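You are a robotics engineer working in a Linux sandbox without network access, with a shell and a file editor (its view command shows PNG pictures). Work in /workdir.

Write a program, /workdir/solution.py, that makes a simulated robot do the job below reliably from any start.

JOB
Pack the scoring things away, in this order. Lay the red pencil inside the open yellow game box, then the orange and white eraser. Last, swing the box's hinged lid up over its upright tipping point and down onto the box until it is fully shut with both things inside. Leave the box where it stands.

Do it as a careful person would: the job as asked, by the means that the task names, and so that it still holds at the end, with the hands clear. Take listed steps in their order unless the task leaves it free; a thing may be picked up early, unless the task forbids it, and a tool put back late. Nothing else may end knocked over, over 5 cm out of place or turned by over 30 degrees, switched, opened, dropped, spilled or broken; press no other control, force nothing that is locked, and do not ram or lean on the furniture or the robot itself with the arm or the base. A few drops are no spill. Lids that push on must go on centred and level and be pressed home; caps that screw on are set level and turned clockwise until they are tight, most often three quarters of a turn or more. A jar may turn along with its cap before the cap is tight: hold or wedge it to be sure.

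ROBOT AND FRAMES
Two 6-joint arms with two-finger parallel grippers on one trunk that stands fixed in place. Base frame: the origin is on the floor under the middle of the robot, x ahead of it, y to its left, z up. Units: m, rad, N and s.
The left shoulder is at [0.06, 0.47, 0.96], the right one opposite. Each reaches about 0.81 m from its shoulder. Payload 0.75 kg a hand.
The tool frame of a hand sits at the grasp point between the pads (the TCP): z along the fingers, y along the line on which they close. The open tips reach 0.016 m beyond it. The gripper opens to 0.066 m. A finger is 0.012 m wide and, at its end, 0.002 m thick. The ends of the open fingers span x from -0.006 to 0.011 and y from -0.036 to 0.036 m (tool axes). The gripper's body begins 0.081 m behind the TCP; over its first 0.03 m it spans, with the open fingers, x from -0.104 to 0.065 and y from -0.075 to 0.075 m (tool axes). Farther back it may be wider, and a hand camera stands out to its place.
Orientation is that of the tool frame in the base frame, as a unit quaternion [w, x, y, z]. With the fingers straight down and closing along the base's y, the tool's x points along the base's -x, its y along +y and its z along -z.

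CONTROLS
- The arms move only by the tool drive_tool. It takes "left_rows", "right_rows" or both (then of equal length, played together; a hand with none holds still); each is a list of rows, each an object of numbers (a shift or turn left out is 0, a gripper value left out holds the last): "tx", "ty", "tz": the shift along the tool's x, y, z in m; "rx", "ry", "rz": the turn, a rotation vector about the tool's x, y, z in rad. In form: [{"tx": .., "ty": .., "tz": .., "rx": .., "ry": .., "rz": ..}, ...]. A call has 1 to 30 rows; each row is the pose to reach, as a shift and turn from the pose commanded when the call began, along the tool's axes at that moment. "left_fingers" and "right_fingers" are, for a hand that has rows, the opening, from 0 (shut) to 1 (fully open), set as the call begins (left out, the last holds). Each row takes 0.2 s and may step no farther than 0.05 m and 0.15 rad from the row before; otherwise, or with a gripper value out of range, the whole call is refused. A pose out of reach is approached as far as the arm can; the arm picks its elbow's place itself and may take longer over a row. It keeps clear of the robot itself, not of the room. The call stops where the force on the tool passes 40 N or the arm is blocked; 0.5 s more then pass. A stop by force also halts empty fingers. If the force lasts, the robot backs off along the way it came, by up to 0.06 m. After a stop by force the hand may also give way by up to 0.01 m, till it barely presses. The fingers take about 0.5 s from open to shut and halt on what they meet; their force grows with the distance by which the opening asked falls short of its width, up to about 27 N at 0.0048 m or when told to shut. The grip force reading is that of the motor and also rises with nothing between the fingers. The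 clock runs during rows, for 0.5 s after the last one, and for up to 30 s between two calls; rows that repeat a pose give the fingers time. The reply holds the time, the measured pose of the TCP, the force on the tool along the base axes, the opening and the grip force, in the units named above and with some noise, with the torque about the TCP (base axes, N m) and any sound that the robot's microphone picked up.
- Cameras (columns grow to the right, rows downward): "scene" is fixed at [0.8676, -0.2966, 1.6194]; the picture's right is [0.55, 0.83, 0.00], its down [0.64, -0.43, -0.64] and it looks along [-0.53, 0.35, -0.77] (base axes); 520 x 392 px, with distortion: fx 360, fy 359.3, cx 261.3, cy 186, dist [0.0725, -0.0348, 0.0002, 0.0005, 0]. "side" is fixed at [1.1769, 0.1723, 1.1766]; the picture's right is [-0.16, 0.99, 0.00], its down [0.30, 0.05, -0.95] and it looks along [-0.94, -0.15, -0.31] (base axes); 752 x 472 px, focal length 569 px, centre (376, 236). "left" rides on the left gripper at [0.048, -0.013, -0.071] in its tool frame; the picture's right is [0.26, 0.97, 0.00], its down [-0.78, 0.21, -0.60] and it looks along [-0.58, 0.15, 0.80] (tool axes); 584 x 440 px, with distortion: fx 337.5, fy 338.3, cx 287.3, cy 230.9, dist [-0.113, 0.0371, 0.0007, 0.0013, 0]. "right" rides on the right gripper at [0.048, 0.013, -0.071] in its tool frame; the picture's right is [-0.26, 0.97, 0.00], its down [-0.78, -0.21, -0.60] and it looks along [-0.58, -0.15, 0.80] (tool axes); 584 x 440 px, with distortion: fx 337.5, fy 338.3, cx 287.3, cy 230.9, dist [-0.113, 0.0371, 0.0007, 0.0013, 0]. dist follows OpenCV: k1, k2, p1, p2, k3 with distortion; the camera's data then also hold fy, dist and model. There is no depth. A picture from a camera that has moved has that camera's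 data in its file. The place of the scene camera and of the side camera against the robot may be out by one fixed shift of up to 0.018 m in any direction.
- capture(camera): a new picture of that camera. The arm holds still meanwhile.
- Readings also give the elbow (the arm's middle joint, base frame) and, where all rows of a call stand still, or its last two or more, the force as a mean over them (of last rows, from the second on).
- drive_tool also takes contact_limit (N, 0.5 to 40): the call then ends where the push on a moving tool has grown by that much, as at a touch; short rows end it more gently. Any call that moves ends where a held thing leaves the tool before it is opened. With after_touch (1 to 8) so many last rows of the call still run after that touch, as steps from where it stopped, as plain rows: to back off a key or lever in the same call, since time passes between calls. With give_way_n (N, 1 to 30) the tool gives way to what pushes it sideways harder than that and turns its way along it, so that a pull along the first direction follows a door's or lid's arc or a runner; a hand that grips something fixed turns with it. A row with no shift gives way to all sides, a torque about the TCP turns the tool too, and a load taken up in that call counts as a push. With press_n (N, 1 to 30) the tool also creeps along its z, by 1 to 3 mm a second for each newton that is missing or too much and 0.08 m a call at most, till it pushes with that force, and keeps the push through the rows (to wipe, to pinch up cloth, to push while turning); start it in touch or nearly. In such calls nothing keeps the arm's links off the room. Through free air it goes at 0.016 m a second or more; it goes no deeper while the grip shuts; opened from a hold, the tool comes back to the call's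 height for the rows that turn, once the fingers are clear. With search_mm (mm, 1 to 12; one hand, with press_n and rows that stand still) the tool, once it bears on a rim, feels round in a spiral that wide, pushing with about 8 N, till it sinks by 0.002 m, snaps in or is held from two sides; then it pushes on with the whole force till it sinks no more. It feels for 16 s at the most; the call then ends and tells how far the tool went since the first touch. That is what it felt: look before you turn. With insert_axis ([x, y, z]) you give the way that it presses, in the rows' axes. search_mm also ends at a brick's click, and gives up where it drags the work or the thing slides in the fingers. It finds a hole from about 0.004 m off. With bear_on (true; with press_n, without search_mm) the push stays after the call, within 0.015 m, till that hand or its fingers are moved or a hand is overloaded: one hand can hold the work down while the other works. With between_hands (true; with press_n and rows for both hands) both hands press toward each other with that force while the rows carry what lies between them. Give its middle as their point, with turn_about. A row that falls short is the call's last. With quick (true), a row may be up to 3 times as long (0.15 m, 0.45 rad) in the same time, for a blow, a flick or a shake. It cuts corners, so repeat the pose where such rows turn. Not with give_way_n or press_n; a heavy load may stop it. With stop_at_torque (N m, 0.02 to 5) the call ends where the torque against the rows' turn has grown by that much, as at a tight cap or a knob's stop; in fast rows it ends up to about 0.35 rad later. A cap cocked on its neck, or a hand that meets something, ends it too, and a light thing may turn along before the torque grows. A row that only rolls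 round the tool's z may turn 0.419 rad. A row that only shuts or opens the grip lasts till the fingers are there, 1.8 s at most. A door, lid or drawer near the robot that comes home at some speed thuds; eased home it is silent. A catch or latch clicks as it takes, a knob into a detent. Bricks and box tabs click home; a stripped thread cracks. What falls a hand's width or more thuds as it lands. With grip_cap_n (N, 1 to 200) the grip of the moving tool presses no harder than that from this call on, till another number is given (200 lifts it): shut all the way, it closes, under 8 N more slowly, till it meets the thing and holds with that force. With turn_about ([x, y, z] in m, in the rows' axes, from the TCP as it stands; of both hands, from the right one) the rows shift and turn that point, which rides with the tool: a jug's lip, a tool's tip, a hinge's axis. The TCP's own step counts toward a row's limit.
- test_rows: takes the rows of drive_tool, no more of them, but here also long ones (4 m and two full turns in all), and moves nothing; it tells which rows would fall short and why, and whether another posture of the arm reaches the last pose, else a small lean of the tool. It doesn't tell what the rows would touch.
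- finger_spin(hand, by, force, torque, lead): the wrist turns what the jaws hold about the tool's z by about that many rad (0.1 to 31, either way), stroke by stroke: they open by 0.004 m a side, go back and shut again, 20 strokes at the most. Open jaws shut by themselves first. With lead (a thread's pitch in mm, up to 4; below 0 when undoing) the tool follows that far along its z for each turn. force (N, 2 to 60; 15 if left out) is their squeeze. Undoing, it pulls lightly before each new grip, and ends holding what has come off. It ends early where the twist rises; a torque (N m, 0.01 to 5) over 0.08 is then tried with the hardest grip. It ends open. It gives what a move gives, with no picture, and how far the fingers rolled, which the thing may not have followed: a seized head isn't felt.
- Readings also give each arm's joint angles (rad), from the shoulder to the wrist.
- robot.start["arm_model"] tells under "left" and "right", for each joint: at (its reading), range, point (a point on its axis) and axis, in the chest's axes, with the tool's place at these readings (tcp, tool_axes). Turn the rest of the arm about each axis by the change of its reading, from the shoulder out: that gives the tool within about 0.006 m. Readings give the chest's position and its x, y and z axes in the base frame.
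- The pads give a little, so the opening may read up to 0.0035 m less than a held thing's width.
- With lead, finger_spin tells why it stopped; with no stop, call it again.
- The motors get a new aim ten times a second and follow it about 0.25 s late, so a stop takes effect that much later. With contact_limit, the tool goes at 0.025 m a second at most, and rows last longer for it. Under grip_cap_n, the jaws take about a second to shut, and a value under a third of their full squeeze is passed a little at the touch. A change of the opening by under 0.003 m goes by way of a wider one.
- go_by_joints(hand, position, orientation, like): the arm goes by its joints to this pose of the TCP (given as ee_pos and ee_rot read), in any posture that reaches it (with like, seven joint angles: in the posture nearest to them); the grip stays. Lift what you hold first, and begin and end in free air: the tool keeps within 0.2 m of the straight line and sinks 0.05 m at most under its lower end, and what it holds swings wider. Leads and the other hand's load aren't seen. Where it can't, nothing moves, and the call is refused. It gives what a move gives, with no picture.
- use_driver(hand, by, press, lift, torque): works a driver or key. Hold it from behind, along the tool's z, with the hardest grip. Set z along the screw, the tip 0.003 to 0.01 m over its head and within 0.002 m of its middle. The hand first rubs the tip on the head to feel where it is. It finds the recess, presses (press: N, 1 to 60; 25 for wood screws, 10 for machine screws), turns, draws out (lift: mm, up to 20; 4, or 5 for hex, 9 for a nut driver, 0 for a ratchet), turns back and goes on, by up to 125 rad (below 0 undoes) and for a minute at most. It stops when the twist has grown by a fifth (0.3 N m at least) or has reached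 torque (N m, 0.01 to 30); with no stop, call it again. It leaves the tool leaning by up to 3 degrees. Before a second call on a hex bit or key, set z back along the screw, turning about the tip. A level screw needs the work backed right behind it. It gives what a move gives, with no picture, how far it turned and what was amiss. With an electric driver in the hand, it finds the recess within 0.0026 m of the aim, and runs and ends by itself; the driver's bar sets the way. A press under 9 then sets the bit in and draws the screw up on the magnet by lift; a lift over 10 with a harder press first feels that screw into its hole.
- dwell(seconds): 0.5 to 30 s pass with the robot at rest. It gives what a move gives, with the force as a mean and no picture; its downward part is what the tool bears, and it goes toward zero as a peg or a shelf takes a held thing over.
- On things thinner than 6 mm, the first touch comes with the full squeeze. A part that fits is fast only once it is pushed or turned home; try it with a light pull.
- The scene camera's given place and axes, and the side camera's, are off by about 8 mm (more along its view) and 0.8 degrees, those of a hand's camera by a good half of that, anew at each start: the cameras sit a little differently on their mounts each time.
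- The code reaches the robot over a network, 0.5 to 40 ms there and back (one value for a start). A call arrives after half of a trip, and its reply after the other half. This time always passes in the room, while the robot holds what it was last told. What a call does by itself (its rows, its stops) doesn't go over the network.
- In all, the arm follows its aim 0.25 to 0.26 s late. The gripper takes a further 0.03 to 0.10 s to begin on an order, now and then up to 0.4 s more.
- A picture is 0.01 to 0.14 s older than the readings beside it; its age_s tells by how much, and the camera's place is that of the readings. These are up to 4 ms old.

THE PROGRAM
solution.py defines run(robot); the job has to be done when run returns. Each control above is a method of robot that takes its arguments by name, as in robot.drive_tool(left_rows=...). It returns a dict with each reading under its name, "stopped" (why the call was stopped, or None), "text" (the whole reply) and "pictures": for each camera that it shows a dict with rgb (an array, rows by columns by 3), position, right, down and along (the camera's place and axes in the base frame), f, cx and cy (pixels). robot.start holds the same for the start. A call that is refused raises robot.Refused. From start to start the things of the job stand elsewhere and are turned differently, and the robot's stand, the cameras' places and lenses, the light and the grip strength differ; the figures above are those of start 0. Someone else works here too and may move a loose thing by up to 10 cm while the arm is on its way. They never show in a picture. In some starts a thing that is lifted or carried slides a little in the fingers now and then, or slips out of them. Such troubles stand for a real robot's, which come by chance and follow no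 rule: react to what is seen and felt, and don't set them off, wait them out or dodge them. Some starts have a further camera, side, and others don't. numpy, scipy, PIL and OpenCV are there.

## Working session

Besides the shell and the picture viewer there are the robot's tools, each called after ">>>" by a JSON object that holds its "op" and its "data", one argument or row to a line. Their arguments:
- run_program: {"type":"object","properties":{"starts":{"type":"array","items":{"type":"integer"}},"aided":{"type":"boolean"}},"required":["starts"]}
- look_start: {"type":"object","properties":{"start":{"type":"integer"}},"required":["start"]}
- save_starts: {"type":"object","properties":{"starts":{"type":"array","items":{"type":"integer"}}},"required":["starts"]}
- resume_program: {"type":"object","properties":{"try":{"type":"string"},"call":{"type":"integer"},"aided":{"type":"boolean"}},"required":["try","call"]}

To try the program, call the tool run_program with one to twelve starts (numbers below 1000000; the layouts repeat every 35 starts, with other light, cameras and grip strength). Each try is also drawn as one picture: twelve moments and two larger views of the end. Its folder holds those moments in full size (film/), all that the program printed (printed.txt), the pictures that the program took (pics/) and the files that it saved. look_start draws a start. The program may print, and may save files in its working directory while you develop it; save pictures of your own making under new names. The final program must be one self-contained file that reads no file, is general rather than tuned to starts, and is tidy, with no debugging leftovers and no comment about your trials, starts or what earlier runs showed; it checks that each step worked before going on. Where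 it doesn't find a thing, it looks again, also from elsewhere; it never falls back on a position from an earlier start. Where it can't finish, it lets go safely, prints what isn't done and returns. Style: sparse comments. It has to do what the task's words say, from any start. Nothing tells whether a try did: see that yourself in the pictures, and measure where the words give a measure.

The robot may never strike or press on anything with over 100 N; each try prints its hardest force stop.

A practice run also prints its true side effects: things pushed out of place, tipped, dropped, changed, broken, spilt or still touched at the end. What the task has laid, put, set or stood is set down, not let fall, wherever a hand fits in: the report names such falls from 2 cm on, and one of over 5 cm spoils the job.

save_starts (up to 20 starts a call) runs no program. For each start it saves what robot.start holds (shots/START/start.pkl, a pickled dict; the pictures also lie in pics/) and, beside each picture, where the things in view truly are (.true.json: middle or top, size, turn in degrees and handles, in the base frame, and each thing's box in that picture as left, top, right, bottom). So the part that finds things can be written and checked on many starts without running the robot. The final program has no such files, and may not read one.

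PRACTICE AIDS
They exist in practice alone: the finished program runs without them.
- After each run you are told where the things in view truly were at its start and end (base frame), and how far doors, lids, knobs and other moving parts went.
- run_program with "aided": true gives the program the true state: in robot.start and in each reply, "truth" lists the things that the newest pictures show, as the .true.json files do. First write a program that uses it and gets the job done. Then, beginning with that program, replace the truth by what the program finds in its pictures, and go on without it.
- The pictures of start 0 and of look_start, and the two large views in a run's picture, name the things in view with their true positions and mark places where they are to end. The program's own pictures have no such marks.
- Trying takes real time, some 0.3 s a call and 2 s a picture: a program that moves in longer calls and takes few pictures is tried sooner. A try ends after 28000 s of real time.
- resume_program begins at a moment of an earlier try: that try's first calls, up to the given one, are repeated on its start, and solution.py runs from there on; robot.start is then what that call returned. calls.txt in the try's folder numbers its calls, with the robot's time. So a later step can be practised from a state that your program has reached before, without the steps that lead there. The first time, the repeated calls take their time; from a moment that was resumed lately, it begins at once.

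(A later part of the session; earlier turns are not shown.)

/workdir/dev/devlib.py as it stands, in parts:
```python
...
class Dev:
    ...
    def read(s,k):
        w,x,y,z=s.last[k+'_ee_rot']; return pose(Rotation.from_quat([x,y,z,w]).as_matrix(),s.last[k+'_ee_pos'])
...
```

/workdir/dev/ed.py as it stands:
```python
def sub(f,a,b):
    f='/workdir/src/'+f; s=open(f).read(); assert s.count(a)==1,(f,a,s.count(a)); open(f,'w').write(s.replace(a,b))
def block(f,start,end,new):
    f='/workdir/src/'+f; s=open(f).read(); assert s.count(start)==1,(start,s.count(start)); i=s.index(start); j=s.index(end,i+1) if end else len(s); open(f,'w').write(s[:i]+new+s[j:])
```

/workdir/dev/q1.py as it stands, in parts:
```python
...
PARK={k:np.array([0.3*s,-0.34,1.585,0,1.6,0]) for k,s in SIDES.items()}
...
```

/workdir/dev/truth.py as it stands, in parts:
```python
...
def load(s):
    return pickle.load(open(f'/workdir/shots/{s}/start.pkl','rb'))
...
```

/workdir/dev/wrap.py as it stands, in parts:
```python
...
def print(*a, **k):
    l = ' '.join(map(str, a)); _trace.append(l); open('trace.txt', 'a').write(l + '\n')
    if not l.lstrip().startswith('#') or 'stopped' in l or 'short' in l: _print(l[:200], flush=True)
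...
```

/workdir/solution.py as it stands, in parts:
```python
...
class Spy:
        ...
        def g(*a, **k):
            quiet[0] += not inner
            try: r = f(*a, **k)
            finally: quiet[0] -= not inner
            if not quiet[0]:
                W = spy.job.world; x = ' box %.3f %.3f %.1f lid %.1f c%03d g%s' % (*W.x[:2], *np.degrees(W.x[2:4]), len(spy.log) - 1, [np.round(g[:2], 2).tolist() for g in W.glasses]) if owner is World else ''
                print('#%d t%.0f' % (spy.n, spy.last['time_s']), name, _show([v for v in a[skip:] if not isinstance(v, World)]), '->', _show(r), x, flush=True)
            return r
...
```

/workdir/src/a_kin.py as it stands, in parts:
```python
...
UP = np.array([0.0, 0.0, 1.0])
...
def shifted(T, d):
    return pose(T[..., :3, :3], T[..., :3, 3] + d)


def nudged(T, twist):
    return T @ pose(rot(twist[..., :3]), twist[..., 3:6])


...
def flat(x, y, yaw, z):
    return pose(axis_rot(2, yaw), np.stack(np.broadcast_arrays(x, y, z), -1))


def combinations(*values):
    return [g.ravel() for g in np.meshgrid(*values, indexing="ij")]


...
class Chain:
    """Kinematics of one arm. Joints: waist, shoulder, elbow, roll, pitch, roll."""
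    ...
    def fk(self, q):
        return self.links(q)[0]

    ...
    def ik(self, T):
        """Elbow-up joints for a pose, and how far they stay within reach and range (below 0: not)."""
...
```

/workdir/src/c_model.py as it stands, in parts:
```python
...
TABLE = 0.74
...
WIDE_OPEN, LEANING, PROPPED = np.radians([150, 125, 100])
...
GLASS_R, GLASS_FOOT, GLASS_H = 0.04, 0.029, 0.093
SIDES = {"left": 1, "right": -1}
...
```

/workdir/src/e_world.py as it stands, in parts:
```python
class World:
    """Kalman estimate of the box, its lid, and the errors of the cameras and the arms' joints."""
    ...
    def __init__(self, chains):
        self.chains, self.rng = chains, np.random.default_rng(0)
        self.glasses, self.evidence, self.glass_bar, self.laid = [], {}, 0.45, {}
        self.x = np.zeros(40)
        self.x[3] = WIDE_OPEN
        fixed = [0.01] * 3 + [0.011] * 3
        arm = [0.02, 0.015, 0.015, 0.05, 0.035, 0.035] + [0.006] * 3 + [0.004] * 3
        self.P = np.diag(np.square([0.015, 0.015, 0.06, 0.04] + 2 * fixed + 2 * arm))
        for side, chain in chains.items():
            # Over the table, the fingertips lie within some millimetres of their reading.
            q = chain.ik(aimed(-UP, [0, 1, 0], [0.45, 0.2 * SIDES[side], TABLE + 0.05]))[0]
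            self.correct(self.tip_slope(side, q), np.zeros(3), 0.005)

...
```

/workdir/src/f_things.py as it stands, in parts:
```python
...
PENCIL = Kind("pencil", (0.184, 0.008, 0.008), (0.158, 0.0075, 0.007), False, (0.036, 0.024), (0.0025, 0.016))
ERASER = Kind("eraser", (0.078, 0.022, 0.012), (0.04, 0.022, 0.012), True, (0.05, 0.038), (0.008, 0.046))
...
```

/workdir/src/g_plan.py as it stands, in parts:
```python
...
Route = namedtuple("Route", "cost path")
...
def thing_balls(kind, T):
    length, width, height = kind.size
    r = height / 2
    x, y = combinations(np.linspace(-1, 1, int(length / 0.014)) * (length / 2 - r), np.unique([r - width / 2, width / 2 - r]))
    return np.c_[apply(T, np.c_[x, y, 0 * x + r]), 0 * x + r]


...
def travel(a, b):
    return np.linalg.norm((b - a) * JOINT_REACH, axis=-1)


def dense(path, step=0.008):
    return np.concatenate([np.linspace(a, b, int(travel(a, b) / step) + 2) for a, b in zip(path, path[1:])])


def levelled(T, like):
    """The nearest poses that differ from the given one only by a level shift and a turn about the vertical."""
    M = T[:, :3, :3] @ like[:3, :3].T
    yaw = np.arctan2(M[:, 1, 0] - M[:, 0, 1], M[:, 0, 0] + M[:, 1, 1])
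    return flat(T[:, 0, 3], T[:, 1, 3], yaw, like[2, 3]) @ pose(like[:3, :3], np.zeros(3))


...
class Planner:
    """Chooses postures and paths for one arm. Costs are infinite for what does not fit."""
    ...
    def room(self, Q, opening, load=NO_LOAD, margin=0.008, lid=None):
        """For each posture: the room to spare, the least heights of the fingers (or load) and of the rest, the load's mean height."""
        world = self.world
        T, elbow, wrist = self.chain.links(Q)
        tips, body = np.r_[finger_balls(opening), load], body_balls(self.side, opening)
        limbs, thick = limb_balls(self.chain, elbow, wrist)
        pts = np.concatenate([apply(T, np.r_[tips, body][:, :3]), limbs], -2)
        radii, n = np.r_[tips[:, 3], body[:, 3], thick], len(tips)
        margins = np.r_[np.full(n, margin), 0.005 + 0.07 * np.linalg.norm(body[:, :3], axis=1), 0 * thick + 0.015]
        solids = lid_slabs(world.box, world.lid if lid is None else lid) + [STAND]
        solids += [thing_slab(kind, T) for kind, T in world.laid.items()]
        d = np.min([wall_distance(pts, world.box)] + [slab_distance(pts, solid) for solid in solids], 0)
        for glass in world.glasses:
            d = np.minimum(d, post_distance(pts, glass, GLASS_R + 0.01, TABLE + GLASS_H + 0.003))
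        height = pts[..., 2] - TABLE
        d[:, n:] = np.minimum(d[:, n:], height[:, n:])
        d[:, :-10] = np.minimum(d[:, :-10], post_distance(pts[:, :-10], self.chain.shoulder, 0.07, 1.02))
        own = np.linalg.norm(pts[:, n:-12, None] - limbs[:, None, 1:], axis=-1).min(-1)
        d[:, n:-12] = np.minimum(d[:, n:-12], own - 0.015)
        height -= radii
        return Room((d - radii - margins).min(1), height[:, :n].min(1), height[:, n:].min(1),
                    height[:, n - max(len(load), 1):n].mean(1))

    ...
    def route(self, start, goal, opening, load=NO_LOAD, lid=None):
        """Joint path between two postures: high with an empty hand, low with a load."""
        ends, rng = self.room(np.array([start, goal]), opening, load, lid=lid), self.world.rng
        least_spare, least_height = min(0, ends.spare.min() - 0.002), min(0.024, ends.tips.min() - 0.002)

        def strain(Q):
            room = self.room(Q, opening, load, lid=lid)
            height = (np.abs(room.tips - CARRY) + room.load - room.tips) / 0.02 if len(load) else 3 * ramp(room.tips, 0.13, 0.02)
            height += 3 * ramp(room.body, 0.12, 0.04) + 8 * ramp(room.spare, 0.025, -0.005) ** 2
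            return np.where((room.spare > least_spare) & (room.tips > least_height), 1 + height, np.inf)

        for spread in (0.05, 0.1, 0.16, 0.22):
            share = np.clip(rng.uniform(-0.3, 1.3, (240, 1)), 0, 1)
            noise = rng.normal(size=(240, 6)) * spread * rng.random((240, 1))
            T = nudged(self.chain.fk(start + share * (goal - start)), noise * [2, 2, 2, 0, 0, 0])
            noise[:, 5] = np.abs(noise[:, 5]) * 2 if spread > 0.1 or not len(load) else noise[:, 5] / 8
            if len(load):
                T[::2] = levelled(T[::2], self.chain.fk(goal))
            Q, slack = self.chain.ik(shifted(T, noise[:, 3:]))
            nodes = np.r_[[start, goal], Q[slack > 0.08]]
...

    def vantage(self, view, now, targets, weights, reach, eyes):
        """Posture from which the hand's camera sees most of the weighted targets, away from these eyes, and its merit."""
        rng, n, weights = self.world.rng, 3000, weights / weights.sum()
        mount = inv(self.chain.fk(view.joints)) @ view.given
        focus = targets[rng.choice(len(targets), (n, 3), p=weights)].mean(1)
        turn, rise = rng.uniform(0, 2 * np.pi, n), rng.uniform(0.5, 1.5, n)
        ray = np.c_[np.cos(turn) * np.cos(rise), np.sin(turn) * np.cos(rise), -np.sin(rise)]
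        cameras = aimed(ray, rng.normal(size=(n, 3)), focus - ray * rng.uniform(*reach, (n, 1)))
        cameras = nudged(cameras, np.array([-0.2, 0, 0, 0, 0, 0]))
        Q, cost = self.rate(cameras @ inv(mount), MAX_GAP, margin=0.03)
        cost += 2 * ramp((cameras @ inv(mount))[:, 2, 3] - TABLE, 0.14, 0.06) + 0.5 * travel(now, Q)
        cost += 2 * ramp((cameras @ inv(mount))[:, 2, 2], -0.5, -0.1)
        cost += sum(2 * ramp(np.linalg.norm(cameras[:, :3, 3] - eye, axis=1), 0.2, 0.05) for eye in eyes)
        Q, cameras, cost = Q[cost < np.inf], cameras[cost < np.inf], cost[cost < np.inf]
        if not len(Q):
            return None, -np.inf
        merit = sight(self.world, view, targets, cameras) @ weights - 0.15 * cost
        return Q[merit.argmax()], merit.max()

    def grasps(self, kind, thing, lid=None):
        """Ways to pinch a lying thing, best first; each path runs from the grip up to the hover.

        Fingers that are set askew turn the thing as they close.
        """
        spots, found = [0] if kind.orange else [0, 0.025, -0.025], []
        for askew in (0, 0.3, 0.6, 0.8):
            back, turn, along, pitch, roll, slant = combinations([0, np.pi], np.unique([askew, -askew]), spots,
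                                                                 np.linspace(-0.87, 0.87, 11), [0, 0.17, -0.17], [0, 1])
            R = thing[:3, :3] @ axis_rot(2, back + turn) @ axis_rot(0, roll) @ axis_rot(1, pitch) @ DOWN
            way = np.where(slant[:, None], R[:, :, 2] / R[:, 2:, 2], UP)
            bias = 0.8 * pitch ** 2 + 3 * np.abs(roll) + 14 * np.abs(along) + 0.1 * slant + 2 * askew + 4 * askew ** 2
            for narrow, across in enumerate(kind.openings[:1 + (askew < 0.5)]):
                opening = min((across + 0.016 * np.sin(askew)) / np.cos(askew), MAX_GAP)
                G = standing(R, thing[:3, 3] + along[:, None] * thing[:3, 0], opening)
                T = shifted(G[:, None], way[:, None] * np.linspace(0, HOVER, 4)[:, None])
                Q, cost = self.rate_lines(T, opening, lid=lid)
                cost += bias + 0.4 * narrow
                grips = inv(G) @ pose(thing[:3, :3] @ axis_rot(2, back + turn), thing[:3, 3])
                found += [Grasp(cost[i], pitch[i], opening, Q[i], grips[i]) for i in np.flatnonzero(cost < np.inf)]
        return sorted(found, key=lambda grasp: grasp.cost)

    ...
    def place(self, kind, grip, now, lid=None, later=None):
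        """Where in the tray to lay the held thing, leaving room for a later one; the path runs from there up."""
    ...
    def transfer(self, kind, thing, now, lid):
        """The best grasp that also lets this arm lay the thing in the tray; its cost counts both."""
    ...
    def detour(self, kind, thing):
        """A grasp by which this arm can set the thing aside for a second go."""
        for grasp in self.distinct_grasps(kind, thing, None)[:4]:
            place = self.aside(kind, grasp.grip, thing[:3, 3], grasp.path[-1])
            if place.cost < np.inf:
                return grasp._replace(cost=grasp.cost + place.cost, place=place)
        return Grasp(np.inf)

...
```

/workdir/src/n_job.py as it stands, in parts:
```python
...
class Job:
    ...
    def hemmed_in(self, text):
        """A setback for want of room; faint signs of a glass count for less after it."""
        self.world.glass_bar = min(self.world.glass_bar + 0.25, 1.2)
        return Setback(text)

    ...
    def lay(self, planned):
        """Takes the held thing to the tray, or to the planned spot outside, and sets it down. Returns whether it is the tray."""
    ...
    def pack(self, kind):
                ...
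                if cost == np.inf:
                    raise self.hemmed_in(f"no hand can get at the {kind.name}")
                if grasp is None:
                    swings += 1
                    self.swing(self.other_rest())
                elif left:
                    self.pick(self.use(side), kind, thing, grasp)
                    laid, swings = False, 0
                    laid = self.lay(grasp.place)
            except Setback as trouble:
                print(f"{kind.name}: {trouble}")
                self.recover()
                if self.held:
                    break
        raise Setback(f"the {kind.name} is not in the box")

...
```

```bash
cd /workdir; python3 - <<'E'
exec(open('dev/ed.py').read())
block('g_plan.py','        for spread in (0.05, 0.1, 0.16, 0.22):','    def vantage(','''        ends = self.chain.fk(np.array([start, goal]))
        raised = np.concatenate([shifted(ends, h * UP) for h in (0.03, 0.06, 0.1, 0.15)])
        for spread, doubt in ((0.05, 0), (0.1, 2), (0.16, 8), (0.22, 25)):
            share = np.clip(rng.uniform(-0.3, 1.3, (300, 1)), 0, 1)
            noise = rng.normal(size=(300, 6)) * spread * rng.random((300, 1))
            T = nudged(self.chain.fk(start + share * (goal - start)), noise * [2, 2, 2, 0, 0, 0])
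            noise[:, 5] = np.abs(noise[:, 5]) * 2 if spread > 0.1 or not len(load) else noise[:, 5] / 8
            if len(load):
                T[::2] = levelled(T[::2], ends[1])
            Q, slack = self.chain.ik(np.r_[raised, shifted(T, noise[:, 3:])])
            found = cheapest_way(np.r_[[start, goal], Q[slack > 0.08]], strain, doubt)
            if found.cost < np.inf:
                break
        return found

''')
sub('g_plan.py','def levelled(','''def cheapest_way(nodes, strain, doubt):
    """Route from the first posture to the second. Links are checked only when needed; doubt favours short ones till then."""
    at = strain(nodes)
    nodes, at = nodes[at < np.inf], at[at < np.inf]
    length = travel(nodes[:, None], nodes)
    cost, tried = length * (1 + doubt * length) * (at[:, None] + at) / 2 + 0.03, np.eye(len(nodes), dtype=bool)
    cost[0, 1] = cost[1, 0] = 0.01
    for left in range(250, -1, -1):
        total, after = dijkstra(cost if left else np.where(tried, cost, np.inf), indices=1, return_predecessors=True)
        if total[0] == np.inf:
            break
        path = [0]
        while path[-1] != 1:
            path.append(after[path[-1]])
        fresh = [(i, j) for i, j in zip(path, path[1:]) if not tried[i, j]]
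        fresh = fresh or [(i, j) for i in path for j in path if i < j and not tried[i, j]]
        if not fresh or not left:
            return Route(total[0], dense(nodes[path]))
        for i, j in fresh:
            cost[i, j] = cost[j, i] = length[i, j] * strain(dense(nodes[[i, j]])).mean() + 0.03
            tried[i, j] = tried[j, i] = True
    return Route(np.inf, None)


def levelled(''')
sub('g_plan.py','''        ends, rng = self.room(np.array([start, goal]), opening, load, lid=lid), self.world.rng
        least_spare, least_height = min(0, ends.spare.min() - 0.002), min(0.024, ends.tips.min() - 0.002)
''','''        given, rng = self.room(np.array([start, goal]), opening, load, lid=lid), self.world.rng
        least_spare, least_height = min(0, given.spare.min() - 0.002), min(0.024, given.tips.min() - 0.002)
''')
sub('g_plan.py','''0 * thick + 0.015]
''','''0 * thick + 0.015]
        margins *= 1 - 0.8 * world.daring
''')
sub('g_plan.py','GLASS_R + 0.01, TABLE + GLASS_H + 0.003','GLASS_R + 0.01 - 0.012 * world.daring, TABLE + GLASS_H + 0.003')
sub('e_world.py','self.glasses, self.evidence, self.glass_bar, self.laid = [], {}, 0.45, {}','''self.glasses, self.evidence, self.laid = [], {}, {}
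        # Daring rises from 0 to 1 while a step finds no room: margins shrink, and faint signs of a glass count for less.
        self.daring = 0.0''')
sub('f_things.py','world.glass_bar','0.45 + 0.6 * world.daring')
sub('n_job.py','''        """A setback for want of room; faint signs of a glass count for less after it."""
        self.world.glass_bar = min(self.world.glass_bar + 0.25, 1.2)
''','''        self.world.daring = min(self.world.daring + 1 / 3, 1)
''')
sub('g_plan.py','''        spots, found = [0] if kind.orange else [0, 0.025, -0.025], []
''','''        pitches, rolls, spots, found = np.linspace(-0.87, 0.87, 11), [0, 0.17, -0.17], [0] if kind.orange else [0, 0.025, -0.025], []
        if self.world.daring:
            pitches, rolls = np.linspace(-1.05, 1.05, 13), rolls + [0.3, -0.3]
            spots += [0.015, -0.015] if kind.orange else [0.055, -0.055]
''')
sub('g_plan.py','''            back, turn, along, pitch, roll, slant = combinations([0, np.pi], np.unique([askew, -askew]), spots,
                                                                 np.linspace(-0.87, 0.87, 11), [0, 0.17, -0.17], [0, 1])
''','''            back, turn, along, pitch, roll, slant = combinations([0, np.pi], np.unique([askew, -askew]), spots, pitches, rolls, [0, 1])
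''')
sub('n_job.py','''                    laid = self.lay(grasp.place)
''','''                    laid = self.lay(grasp.place)
                    self.world.daring = 0.0
''')
E
cat > dev/q7.py <<'E'
exec(open('/workdir/dev/q1.py').read().split("if __name__=='__main__':\n  for s")[0])
D=pickle.load(open('runs/013_start33/log.pkl','rb')); e=D['log'][-1]; st=D['start']
ch={k:Chain(st,k) for k in SIDES}; W=World(ch); W.x=e['x'].copy(); W.laid={PENCIL:e['laid']['pencil']}; W.glasses=[np.array([.63,.26]),np.array([.62,.48])]
P=Planner(W,'left'); g=P.transfer(ERASER,flat(0.627,0.384,np.radians(122),TABLE),PARK['left'],WIDE_OPEN); load=thing_balls(ERASER,g.grip)
for i in range(6):
    t0=time.time(); r=P.route(g.path[-1],g.place.path[-1],0.021,load); print(r.cost,time.time()-t0,r.path is not None and P.room(r.path,0.021,load).load.max())
for d in (0,1/3,2/3,1):
    W.daring=d; t0=time.time(); G=P.grasps(ERASER,flat(0.688,0.309,np.radians(118),TABLE)); t1=time.time(); g=P.transfer(ERASER,flat(0.688,0.309,np.radians(118),TABLE),PARK['left'],WIDE_OPEN)
    print(d,len(G),G and (G[0].cost,G[0].pitch,G[0].opening),g.cost,t1-t0,time.time()-t1)
    if G and g.cost==np.inf: t0=time.time(); g=P.detour(ERASER,flat(0.688,0.309,np.radians(118),TABLE)); print('  detour',g.cost,g.place and g.place.spot[:2,3],time.time()-t0)
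E
OMP_NUM_THREADS=1 python3 dev/q7.py
```

```text
Traceback (most recent call last):
  File "/workdir/dev/q7.py", line 4, in <module>
    P=Planner(W,'left'); g=P.transfer(ERASER,flat(0.627,0.384,np.radians(122),TABLE),PARK['left'],WIDE_OPEN); load=thing_balls(ERASER,g.grip)
                                                                                                                   ~~~~~~~~~~~^^^^^^^^^^^^^^^
  File "/workdir/src/g_plan.py", line 19, in thing_balls
    return np.c_[apply(T, np.c_[x, y, 0 * x + r]), 0 * x + r]
                 ~~~~~^^^^^^^^^^^^^^^^^^^^^^^^^^^
  File "/workdir/src/a_kin.py", line 58, in apply
    return np.asarray(pts, float) @ np.swapaxes(T[..., :3, :3], -1, -2) + (
                                                ~^^^^^^^^^^^^^
TypeError: 'NoneType' object is not subscriptable
```

```bash
cd /workdir; wc -l src/*.py; cat dev/q7.py; cat dev/build.sh; cat dev/mk.sh
```

```text
  154 src/a_kin.py
   67 src/b_cam.py
   85 src/c_model.py
  147 src/d_edges.py
  103 src/e_world.py
  126 src/f_things.py
  360 src/g_plan.py
  114 src/m_arm.py
  411 src/n_job.py
 1567 total
exec(open('/workdir/dev/q1.py').read().split("if __name__=='__main__':\n  for s")[0])
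D=pickle.load(open('runs/013_start33/log.pkl','rb')); e=D['log'][-1]; st=D['start']
ch={k:Chain(st,k) for k in SIDES}; W=World(ch); W.x=e['x'].copy(); W.laid={PENCIL:e['laid']['pencil']}; W.glasses=[np.array([.63,.26]),np.array([.62,.48])]
P=Planner(W,'left'); g=P.transfer(ERASER,flat(0.627,0.384,np.radians(122),TABLE),PARK['left'],WIDE_OPEN); load=thing_balls(ERASER,g.grip)
for i in range(6):
    t0=time.time(); r=P.route(g.path[-1],g.place.path[-1],0.021,load); print(r.cost,time.time()-t0,r.path is not None and P.room(r.path,0.021,load).load.max())
for d in (0,1/3,2/3,1):
    W.daring=d; t0=time.time(); G=P.grasps(ERASER,flat(0.688,0.309,np.radians(118),TABLE)); t1=time.time(); g=P.transfer(ERASER,flat(0.688,0.309,np.radians(118),TABLE),PARK['left'],WIDE_OPEN)
    print(d,len(G),G and (G[0].cost,G[0].pitch,G[0].opening),g.cost,t1-t0,time.time()-t1)
    if G and g.cost==np.inf: t0=time.time(); g=P.detour(ERASER,flat(0.688,0.309,np.radians(118),TABLE)); print('  detour',g.cost,g.place and g.place.spot[:2,3],time.time()-t0)
#!/bin/bash
cd /workdir; if [ "$1" = final ]; then cat src/*.py > solution.py; else cat src/*.py dev/wrap.py > solution.py; fi; python3 -c "import ast;ast.parse(open('solution.py').read())"; wc -l solution.py
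#!/bin/bash
export OMP_NUM_THREADS=1 OPENBLAS_NUM_THREADS=1
cd /workdir; printf '%s\n' "$@" | xargs -P2 -I{} sh -c 'python3 dev/mock.py {} > /tmp/mock_{}.txt 2>&1; cat /tmp/mock{}/trace.txt | grep "^ *#" > /tmp/mock_{}.trace; rm /tmp/mock{}/trace.txt'
for s in "$@"; do grep -E '^(RESULT|END|Not|lid:|pencil:|eraser:|The|Trace|[A-Za-z]*Error)' /tmp/mock_$s.txt | cut -c1-250; done
```

```bash
cd /workdir; cat src/a_kin.py src/b_cam.py src/c_model.py src/d_edges.py
```

```text
from collections import namedtuple

import cv2
import numpy as np
from scipy.sparse.csgraph import dijkstra
from scipy.spatial.transform import Rotation

UP = np.array([0.0, 0.0, 1.0])
UPPER, FORE, HAND_LEN, CRANK = 0.3058, 0.3, 0.1998, 0.196
TOOL_AT_ZERO = np.array([[0.0, 0, 1], [0, 1, 0], [-1, 0, 0]])


def unit(v):
    v = np.asarray(v, float)
    return v / np.maximum(np.linalg.norm(v, axis=-1, keepdims=True), 1e-12)


def wrap(a):
    return (a + np.pi) % (2 * np.pi) - np.pi


def ramp(x, a, b):
    return np.clip((x - a) / (b - a), 0, 1)


def rot(vec):
    return Rotation.from_rotvec(np.reshape(vec, (-1, 3))).as_matrix().reshape(np.shape(vec) + (3,))


def rotvec(R):
    return Rotation.from_matrix(R).as_rotvec()


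def axis_rot(axis, a):
    a = np.asarray(a, float)
    i, j = (axis + 1) % 3, (axis + 2) % 3
    R = np.zeros(a.shape + (3, 3))
    R[..., axis, axis] = 1
    R[..., i, i] = R[..., j, j] = np.cos(a)
    R[..., j, i] = np.sin(a)
    R[..., i, j] = -np.sin(a)
    return R


def pose(R, p):
    R, p = np.asarray(R, float), np.asarray(p, float)
    T = np.zeros(np.broadcast_shapes(R.shape[:-2], p.shape[:-1]) + (4, 4))
    T[..., :3, :3], T[..., :3, 3], T[..., 3, 3] = R, p, 1
    return T


def inv(T):
    Rt = np.swapaxes(T[..., :3, :3], -1, -2)
    return pose(Rt, -(Rt @ T[..., :3, 3:])[..., 0])


def apply(T, pts):
    return np.asarray(pts, float) @ np.swapaxes(T[..., :3, :3], -1, -2) + (
        T[..., None, :3, 3] if T.ndim > 2 else T[:3, 3])


def shifted(T, d):
    return pose(T[..., :3, :3], T[..., :3, 3] + d)


def nudged(T, twist):
    return T @ pose(rot(twist[..., :3]), twist[..., 3:6])


def twist_of(T):
    return np.r_[rotvec(T[:3, :3]), T[:3, 3]]


def aimed(z, y, p):
    """Pose at p with this z axis and its y axis as near as can be to y."""
    z = unit(z)
    x = unit(np.cross(y, z))
    return pose(np.stack([x, np.cross(z, x), np.broadcast_to(z, x.shape)], -1), p)


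def flat(x, y, yaw, z):
    return pose(axis_rot(2, yaw), np.stack(np.broadcast_arrays(x, y, z), -1))


def combinations(*values):
    return [g.ravel() for g in np.meshgrid(*values, indexing="ij")]


def between(A, B, s):
    turn = rotvec(A[:3, :3].T @ B[:3, :3])
    s = np.asarray(s, float)[..., None]
    return pose(A[:3, :3] @ rot(s * turn), A[:3, 3] + s * (B[:3, 3] - A[:3, 3]))


def gap(A, B):
    return np.linalg.norm(A[:3, 3] - B[:3, 3]), np.linalg.norm(rotvec(A[:3, :3].T @ B[:3, :3]))


class Chain:
    """Kinematics of one arm. Joints: waist, shoulder, elbow, roll, pitch, roll."""

    REAL = [0, 1, 3, 4, 5, 6]

    def __init__(self, start, side):
        model = start["arm_model"][side]
        self.shoulder = np.add(start["chest position"], model["point"][1])
        mirror = np.sign(model["axis"][0][2])
        self.sign = np.array([mirror, 1, 1, mirror, 1, mirror])
        self.low, self.high = np.array(model["range"])[self.REAL].T
        # A straight elbow or wrist is singular.
        self.low[2], self.low[4] = CRANK + 0.2, 0.15

    def from_reading(self, angles):
        return np.array(angles)[self.REAL] * self.sign

    def links(self, q):
        """Tool pose, elbow and wrist."""
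        yaw = axis_rot(2, q[..., 0])
        elbow = self.shoulder + UPPER * (yaw @ axis_rot(1, q[..., 1] + CRANK))[..., 2]
        fore = yaw @ axis_rot(1, q[..., 1] + q[..., 2] - np.pi / 2)
        wrist = elbow + FORE * fore[..., 0]
        R = fore @ axis_rot(0, q[..., 3]) @ axis_rot(1, q[..., 4]) @ axis_rot(0, q[..., 5]) @ TOOL_AT_ZERO
        return pose(R, wrist + HAND_LEN * R[..., 2]), elbow, wrist

    def fk(self, q):
        return self.links(q)[0]

    def axes(self, q):
        """Direction of each joint's axis and a point on it."""
        T, elbow, wrist = self.links(q)
        yaw = axis_rot(2, q[0])
        fore = yaw @ axis_rot(1, q[1] + q[2] - np.pi / 2) @ axis_rot(0, q[3])
        return (np.array([UP, yaw[:, 1], yaw[:, 1], fore[:, 0], fore[:, 1], T[:3, 2]]),
                np.array([self.shoulder, self.shoulder, elbow, wrist, wrist, wrist]))

    def gravity(self, q):
        along, at = self.axes(q)
        weights = [(7.8, 0.3 * at[1] + 0.7 * at[2], 2), (7.4, 0.4 * at[2] + 0.6 * at[3], 3),
                   (7.8, apply(self.fk(q), [-0.012, 0, -0.11]), 6)]
        return sum(w * (np.cross(p - at, -UP) * along).sum(1) * (np.arange(6) < n) for w, p, n in weights)

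    def ik(self, T):
        """Elbow-up joints for a pose, and how far they stay within reach and range (below 0: not)."""
        w = T[..., :3, 3] - HAND_LEN * T[..., :3, 2] - self.shoulder
        r, d = np.hypot(w[..., 0], w[..., 1]), np.linalg.norm(w, axis=-1)
        bend = np.arccos(np.clip((d * d - UPPER ** 2 - FORE ** 2) / (2 * UPPER * FORE), -1, 1))
        q0 = np.arctan2(w[..., 1], w[..., 0])
        q1 = np.arctan2(r, w[..., 2]) - np.arctan2(FORE * np.sin(bend), UPPER + FORE * np.cos(bend)) - CRANK
        q2 = bend + CRANK
        fore = axis_rot(2, q0) @ axis_rot(1, q1 + q2 - np.pi / 2)
        M = np.swapaxes(fore, -1, -2) @ T[..., :3, :3] @ TOOL_AT_ZERO.T
        q = np.stack([q0, q1, q2, np.arctan2(M[..., 1, 0], -M[..., 2, 0]), np.arccos(np.clip(M[..., 0, 0], -1, 1)),
                      np.arctan2(M[..., 0, 1], M[..., 0, 2])], -1)
        return q, np.minimum(q - self.low, self.high - q).min(-1)


class View:
    """A picture with its lens, its camera's pose and the pixels that the arms cover."""

    def __init__(self, name, pic, joints=None):
        self.name, self.joints, self.rgb = name, joints, pic["rgb"]
        self.h, self.w = self.rgb.shape[:2]
        self.f = np.array([pic["f"], pic.get("fy", pic["f"])])
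        self.c = np.array([pic["cx"], pic["cy"]])
        self.dist = np.array(pic.get("dist", np.zeros(5)), float)
        axes = np.stack([pic["right"], pic["down"], pic["along"]], 1)
        self.T = self.given = pose(Rotation.from_matrix(axes).as_matrix(), pic["position"])
        self.log = blur(np.log(self.rgb.astype(np.float32) + 20), 0.7)
        self.covered = np.zeros((self.h, self.w), np.float32)

    def project(self, pts, T=None):
        """Pixels of points, and whether each lies in the picture."""
        T = self.T if T is None else T
        p = (pts - T[..., None, :3, 3]) @ T[..., :3, :3]
        z = np.maximum(p[..., 2], 1e-3)
        x, y = p[..., 0] / z, p[..., 1] / z
        r2 = np.minimum(x * x + y * y, 2.0)
        k1, k2, p1, p2, k3 = self.dist
        k = 1 + r2 * (k1 + r2 * (k2 + r2 * k3))
        u = (x * k + 2 * p1 * x * y + p2 * (r2 + 2 * x * x)) * self.f[0] + self.c[0]
        v = (y * k + 2 * p2 * x * y + p1 * (r2 + 2 * y * y)) * self.f[1] + self.c[1]
        inside = (r2 < 2.0) & (p[..., 2] > 0.01) & (u > 1) & (u < self.w - 2) & (v > 1) & (v < self.h - 2)
        return np.clip(np.stack([u, v], -1), -1e4, 1e4), inside

    def sees(self, pts, T=None):
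        px, inside = self.project(pts, T)
        return px, inside & (lookup(self.covered, px) < 0.5)

    def cover_balls(self, centres, radii):
        depth = (centres - self.T[:3, 3]) @ self.T[:3, 2]
        for px, z, r in zip(self.project(centres)[0], depth, radii):
            if z > 2 * r:
                cv2.circle(self.covered, tuple(int(a) for a in px), int(self.f[0] * r / z) + 2, 1.0, -1)

    def cover_fingers(self, mount, balls):
        near = np.zeros((self.h, self.w), np.uint8)
        for finger in (balls[balls[:, 1] > 0], balls[balls[:, 1] < 0]):
            pts = np.concatenate([finger[:, :3] + finger[:, 3:] * d for d in np.r_[np.eye(3), -np.eye(3)]])
            p = apply(inv(mount), pts)
            px = p[:, :2] / np.maximum(p[:, 2:], 0.004) * self.f * 0.95 + self.c
            cv2.fillConvexPoly(near, cv2.convexHull(px.astype(np.int32)), 1)
        dark = np.ptp(self.log, axis=-1) < 0.3
        dark &= self.log.mean(-1) < np.percentile(self.log.mean(-1)[near > 0], 70) + 0.25
        self.covered[grown(near, 4) | grown(grown(near, 30) & dark, 4)] = 1


def lookup(img, px):
    """Bilinear samples of an image at any array of pixel places."""
    rows = np.asarray(px, np.float32).reshape(-1, 2)
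    n = len(rows)
    rows = np.concatenate([rows, np.zeros((1024 - n % 1024, 2), np.float32)]).reshape(-1, 1024, 2)
    out = cv2.remap(img, rows, None, cv2.INTER_LINEAR, borderMode=cv2.BORDER_REPLICATE)
    return out.reshape((-1,) + img.shape[2:])[:n].reshape(px.shape[:-1] + img.shape[2:])


def blur(img, sigma):
    return cv2.GaussianBlur(img, (0, 0), sigma)


def grown(mask, px):
    return cv2.dilate(mask.astype(np.uint8), cv2.getStructuringElement(cv2.MORPH_ELLIPSE, (2 * px + 1,) * 2)) > 0


# The box's frame lies on the table under the middle of the hinge, x toward the front wall.
TABLE = 0.74
BOX_L, BOX_W, BOX_H, WALL, FLOOR = 0.28, 0.2, 0.035, 0.0025, 0.004
HINGE_Z, LID_L, FLAP, FLAP_AT = 0.037, 0.2855, 0.0145, 0.2805
WIDE_OPEN, LEANING, PROPPED = np.radians([150, 125, 100])
MAX_GAP, TIP_Z, PAD_X = 0.066, 0.016, 0.0022
GLASS_R, GLASS_FOOT, GLASS_H = 0.04, 0.029, 0.093
SIDES = {"left": 1, "right": -1}


def lid_frame(angle):
    """Lid in the box's frame: x from the hinge to the free edge, z out of its printed face."""
    return pose(axis_rot(1, -np.asarray(angle)), [0, 0, HINGE_Z])


def finger_balls(opening):
    balls = []
    for s in (1, -1):
        for t in (0.015, 0.1, 0.21, 0.34, 0.48, 0.64, 0.82, 1.0):
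            r = 0.0012 + 0.009 * t
            balls += [[PAD_X + k * (0.004 + 0.023 * t - r), s * (opening / 2 + 0.007 * t + r), TIP_Z - 0.068 * t, r]
                      for k in (1, -1)]
    return np.array(balls)


def body_balls(side, opening):
    s = -SIDES[side]
    balls = [[x, k * (opening / 2 + 0.016), -0.068, 0.012] for x in (-0.008, 0.01) for k in (1, -1)]
    balls += [[x, y, -0.088, 0.016] for x in (-0.011, 0.009) for y in np.linspace(-0.064, 0.064, 7)]
    balls += [[-0.08, y, -0.114, 0.029] for y in (-0.007, 0.007)]
    balls += [[0, 0, -0.118, 0.032], [-0.045, 0, -0.125, 0.02], [0.053, s * 0.014, -0.081, 0.014],
              [0.033, s * 0.007, -0.088, 0.008], [0, 0, -0.155, 0.042], [0, 0, -HAND_LEN, 0.042]]
    return np.array(balls)


def limb_balls(chain, elbow, wrist):
    fore = wrist[..., None, :] + np.linspace(0.14, 1, 7)[:, None] * (elbow - wrist)[..., None, :]
    upper = elbow[..., None, :] + np.array([0.2, 0.4, 0.6])[:, None] * (chain.shoulder - elbow)[..., None, :]
    return np.concatenate([fore, upper], -2), np.full(10, 0.04)


def slab(T, low, high):
    low, high = np.array(low, float), np.array(high, float)
    return T @ pose(np.eye(3), (low + high) / 2), (high - low) / 2


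def slab_distance(pts, solid):
    T, half = solid
    x, y, z = np.moveaxis(np.abs((pts - T[:3, 3]) @ T[:3, :3]) - half, -1, 0)
    return corner_distance(corner_distance(x, y), z)


def corner_distance(side, over):
    return np.sqrt(np.maximum(side, 0) ** 2 + np.maximum(over, 0) ** 2) + np.minimum(np.maximum(side, over), 0)


def post_distance(pts, centre, radius, top):
    return corner_distance(np.hypot(pts[..., 0] - centre[0], pts[..., 1] - centre[1]) - radius, pts[..., 2] - top)


def wall_distance(pts, B):
    return corner_distance(np.abs(inside_by(pts, B) - WALL / 2) - WALL / 2, pts[..., 2] - TABLE - BOX_H)


def wall_slabs(B):
    w = BOX_W / 2
    return [slab(B, [0, -w, 0], [WALL, w, BOX_H]), slab(B, [BOX_L - WALL, -w, 0], [BOX_L, w, BOX_H]),
            slab(B, [0, -w, 0], [BOX_L, WALL - w, BOX_H]), slab(B, [0, w - WALL, 0], [BOX_L, w, BOX_H])]


def lid_slabs(B, angle):
    T, w = B @ lid_frame(angle), BOX_W / 2
    return [slab(T, [0, -w, -0.001], [LID_L, w, 0.001]),
            slab(T, [FLAP_AT - 0.001, 0.004 - w, -FLAP], [FLAP_AT + 0.001, w - 0.004, 0])]


def inside_by(pts, B):
    """How far points lie inside the tray's outline (below 0: outside)."""
    d = np.abs((pts - B[:3, 3]) @ B[:3, :2] - [BOX_L / 2, 0]) - [BOX_L / 2, BOX_W / 2]
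    return -corner_distance(d[..., 0], d[..., 1])


STAND = slab(np.eye(4), [-0.3, -0.62, 0.78], [0.17, 0.62, 0.833])


Fit = namedtuple("Fit", "score match count change spread")


def blocked(eye, pts, solids):
    """Whether the line of sight to each point passes through one of the solids."""
    out = np.zeros(np.broadcast_shapes(np.shape(eye), pts.shape)[:-1], bool)
    for T, half in solids:
        o = (eye - T[:3, 3]) @ T[:3, :3]
        d = (pts - T[:3, 3]) @ T[:3, :3] - o
        d = np.where(np.abs(d) < 1e-9, 1e-9, d)
        a, b = (-half - o) / d, (half - o) / d
        enter, leave = np.minimum(a, b).max(-1), np.maximum(a, b).min(-1)
        out |= (enter < leave) & (enter < 1) & (leave > 0)
    return out


def along_segments(segments, count):
    a, b = np.array(segments, float).transpose(1, 0, 2)
    s = (np.arange(count) + 0.5) / count
    return (a[:, None] + s[:, None] * (b - a)[:, None]).reshape(-1, 3), np.repeat(unit(b - a), count, 0)


def ring(x0, x1, w, z):
    c = [[x0, -w, z], [x1, -w, z], [x1, w, z], [x0, w, z]]
    return [(c[i], c[(i + 1) % 4]) for i in range(4)]


def box_outline(angle, count):
    """Points and directions on the edges of the tray and the lid, in the box's frame."""
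    w, L = BOX_W / 2, lid_frame(angle)
    tray = ring(0, BOX_L, w, BOX_H) + ring(0, BOX_L, w, 0) + ring(WALL, BOX_L - WALL, w - WALL, FLOOR + 0.0007)
    lid = ring(0, LID_L, w + 0.0005, -0.0005)[:3] + [([FLAP_AT, 0.01 - w, -FLAP], [FLAP_AT, w - 0.01, -FLAP])]
    return along_segments(tray + [apply(L, edge) for edge in lid], count)


def unhidden(eye, pts, angle):
    lid = slab(lid_frame(angle), [0.003, 0.002 - BOX_W / 2, 0], [FLAP_AT, BOX_W / 2 - 0.002, 0.0002])
    walls = [(T, half - 0.0003) for T, half in wall_slabs(np.eye(4))]
    return ~blocked(eye, pts + 0.003 * unit(eye - pts), walls + [lid])


def edge_field(view, weight=1.0):
    """Directions of a picture's edges, as doubled angles of near unit length."""
    gx, gy = cv2.Sobel(view.log, -1, 1, 0, scale=0.125), cv2.Sobel(view.log, -1, 0, 1, scale=0.125)
    xx, yy, xy = (gx * gx).sum(-1), (gy * gy).sum(-1), (gx * gy).sum(-1)
    scale = weight * (1 - view.covered) / (xx + yy + 0.04 ** 2)
    return (np.stack([xx - yy, 2 * xy], -1) * scale[..., None]).astype(np.float32)


def near_yellow(view):
    r, g, b = np.moveaxis(blur(view.rgb.astype(np.float32), 1.0), -1, 0) + 4
    yellow = ramp(1 - b / g, 0.15, 0.35) * ramp(g / r, 0.5, 0.6) * ramp(g / r, 1.15, 1.05) * ramp(r, 25, 45)
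    return cv2.dilate(yellow, np.ones((5, 5)))


def edge_normals(view, pts, along, T):
    t = unit(view.project(pts + 0.002 * along, T)[0] - view.project(pts, T)[0])
    return np.stack([-t[..., 1], t[..., 0]], -1)


def field_score(view, field, pts, normals, T):
    px, inside = view.project(pts, T)
    f, nx, ny = lookup(field, px), normals[..., 0], normals[..., 1]
    return ((f[..., 0] * (nx * nx - ny * ny) + f[..., 1] * 2 * nx * ny) * inside).sum(-1)


def nearest_edges(img, px, n, spread, faint=0.02):
    """For each point, the offset along its normal to the likeliest image edge, and its weight."""
    reach = int(np.ceil(2.5 * spread)) + 2
    s = np.arange(-reach, reach + 1)
    t = np.stack([n[:, 1], -n[:, 0]], -1)
    grid = px[:, None, None] + s[:, None, None] * n[:, None, None] + np.arange(-3, 4, 1.5)[:, None] * t[:, None, None]
    profile = lookup(img, grid).mean(2)
    m = np.linalg.norm(profile[:, 2:] - profile[:, :-2], axis=-1) / 2
    a, b, c = m[:, :-2], m[:, 1:-1], m[:, 2:]
    at = s[2:-2] + np.clip((a - c) / np.minimum(2 * (a + c - 2 * b), -1e-9), -0.5, 0.5)
    strength = np.where((b >= a) & (b > c), b * b / (b * b + faint ** 2), 0)
    like = strength * (0.6 + 0.4 * b / (b + 4 * faint)) * np.exp(-0.5 * (at / spread) ** 2)
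    k = like.argmax(1)
    i = np.arange(len(k))
    return at[i, k], like[i, k]


def refine_outline(view, camera, angle, prior, y):
    """Fits y, a twist of the camera (in the box's frame) and a turn of the lid, to the picture's edges."""
    stiffness = np.linalg.inv(prior)
    for spread in (7, 5, 4, 3, 2.5, 2, 1.5, 1.3, 1.3):
        T = nudged(camera, y)
        pts, along = box_outline(angle + y[6], 32)
        px, ok = view.sees(pts, T)
        ok &= unhidden(T[:3, 3], pts, angle + y[6])
        if ok.sum() < 12:
            return None
        pts, px, n = pts[ok], px[ok], edge_normals(view, pts[ok], along[ok], T)
        offset, weight = nearest_edges(view.log, px, n, spread)
        moved = list(view.project(pts, nudged(camera, y[:6] + 1e-5 * np.eye(6)))[0])
        moved.append(view.project(box_outline(angle + y[6] + 1e-5, 32)[0][ok], T)[0])
        J = ((np.array(moved) - px) * n).sum(-1).T / 1e-5
        pull = J.T * weight / (1.5 * spread) ** 2
        y = y + np.linalg.solve(pull @ J + stiffness, pull @ offset - stiffness @ y)
    score = weight.sum() - 0.3 * len(weight) - 0.5 * y @ stiffness @ y
    return Fit(score, weight.mean(), len(weight), y, np.linalg.inv(0.5 * pull @ J + stiffness))


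def fit_outline(view, camera, angle, prior, rng, tries=4):
    field = blur(edge_field(view, near_yellow(view)), 3)
    guesses = np.r_[np.zeros((1, 7)), rng.normal(size=(2400, 7)) @ np.linalg.cholesky(prior).T * 1.2]
    guesses[:, 6] = np.round(guesses[:, 6] / 0.03) * 0.03
    scores = -0.05 * (guesses @ np.linalg.inv(prior) * guesses).sum(1)
    for turn in np.unique(guesses[:, 6]):
        pts, along = box_outline(angle + turn, 10)
        ok = unhidden(camera[:3, 3], pts, angle + turn)
        pick = guesses[:, 6] == turn
        normals = edge_normals(view, pts[ok], along[ok], camera)
        scores[pick] += field_score(view, field, pts[ok], normals, nudged(camera, guesses[pick]))
    marks = apply(inv(nudged(camera, guesses)), box_outline(angle, 1)[0])
    marks = unit(marks) * view.f[0]
    fits = []
    for _ in range(tries):
        i = scores.argmax()
        fits.append(refine_outline(view, camera, angle, prior, guesses[i]))
        scores[np.linalg.norm(marks - marks[i], axis=-1).mean(1) < 6] = -np.inf
    return max(filter(None, fits), default=None, key=lambda fit: fit.score)


def box_candidates(views, angle, count):
    """Likeliest places (x, y, heading) of the box on the whole table, best first."""
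    x, y = combinations(np.arange(0.26, 0.76, 0.016), np.arange(-0.4, 0.4, 0.016))
    headings = np.arange(0, 2 * np.pi, np.pi / 36)
    pts, along = box_outline(angle, 6)
    places = np.array([[x - BOX_L / 2 * np.cos(a), y - BOX_L / 2 * np.sin(a), 0 * x + a] for a in headings])
    places = places.transpose(0, 2, 1)
    scores = np.zeros(places.shape[:2])
    for view in views:
        field = blur(edge_field(view, near_yellow(view)), 2.5)
        for i, place in enumerate(places):
            T = inv(flat(*place.T, TABLE)) @ view.T
            ok = unhidden(T[:, :3, 3].mean(0), pts, angle)
            scores[i] += field_score(view, field, pts[ok], edge_normals(view, pts[ok], along[ok], T), T)
    places, scores, found = places.reshape(-1, 3), scores.ravel(), []
    for _ in range(count):
        found.append(places[scores.argmax()])
        d = places - found[-1]
        scores[(np.hypot(d[:, 0], d[:, 1]) < 0.03) & (np.abs(wrap(d[:, 2])) < 0.2)] = -np.inf
    return found
```

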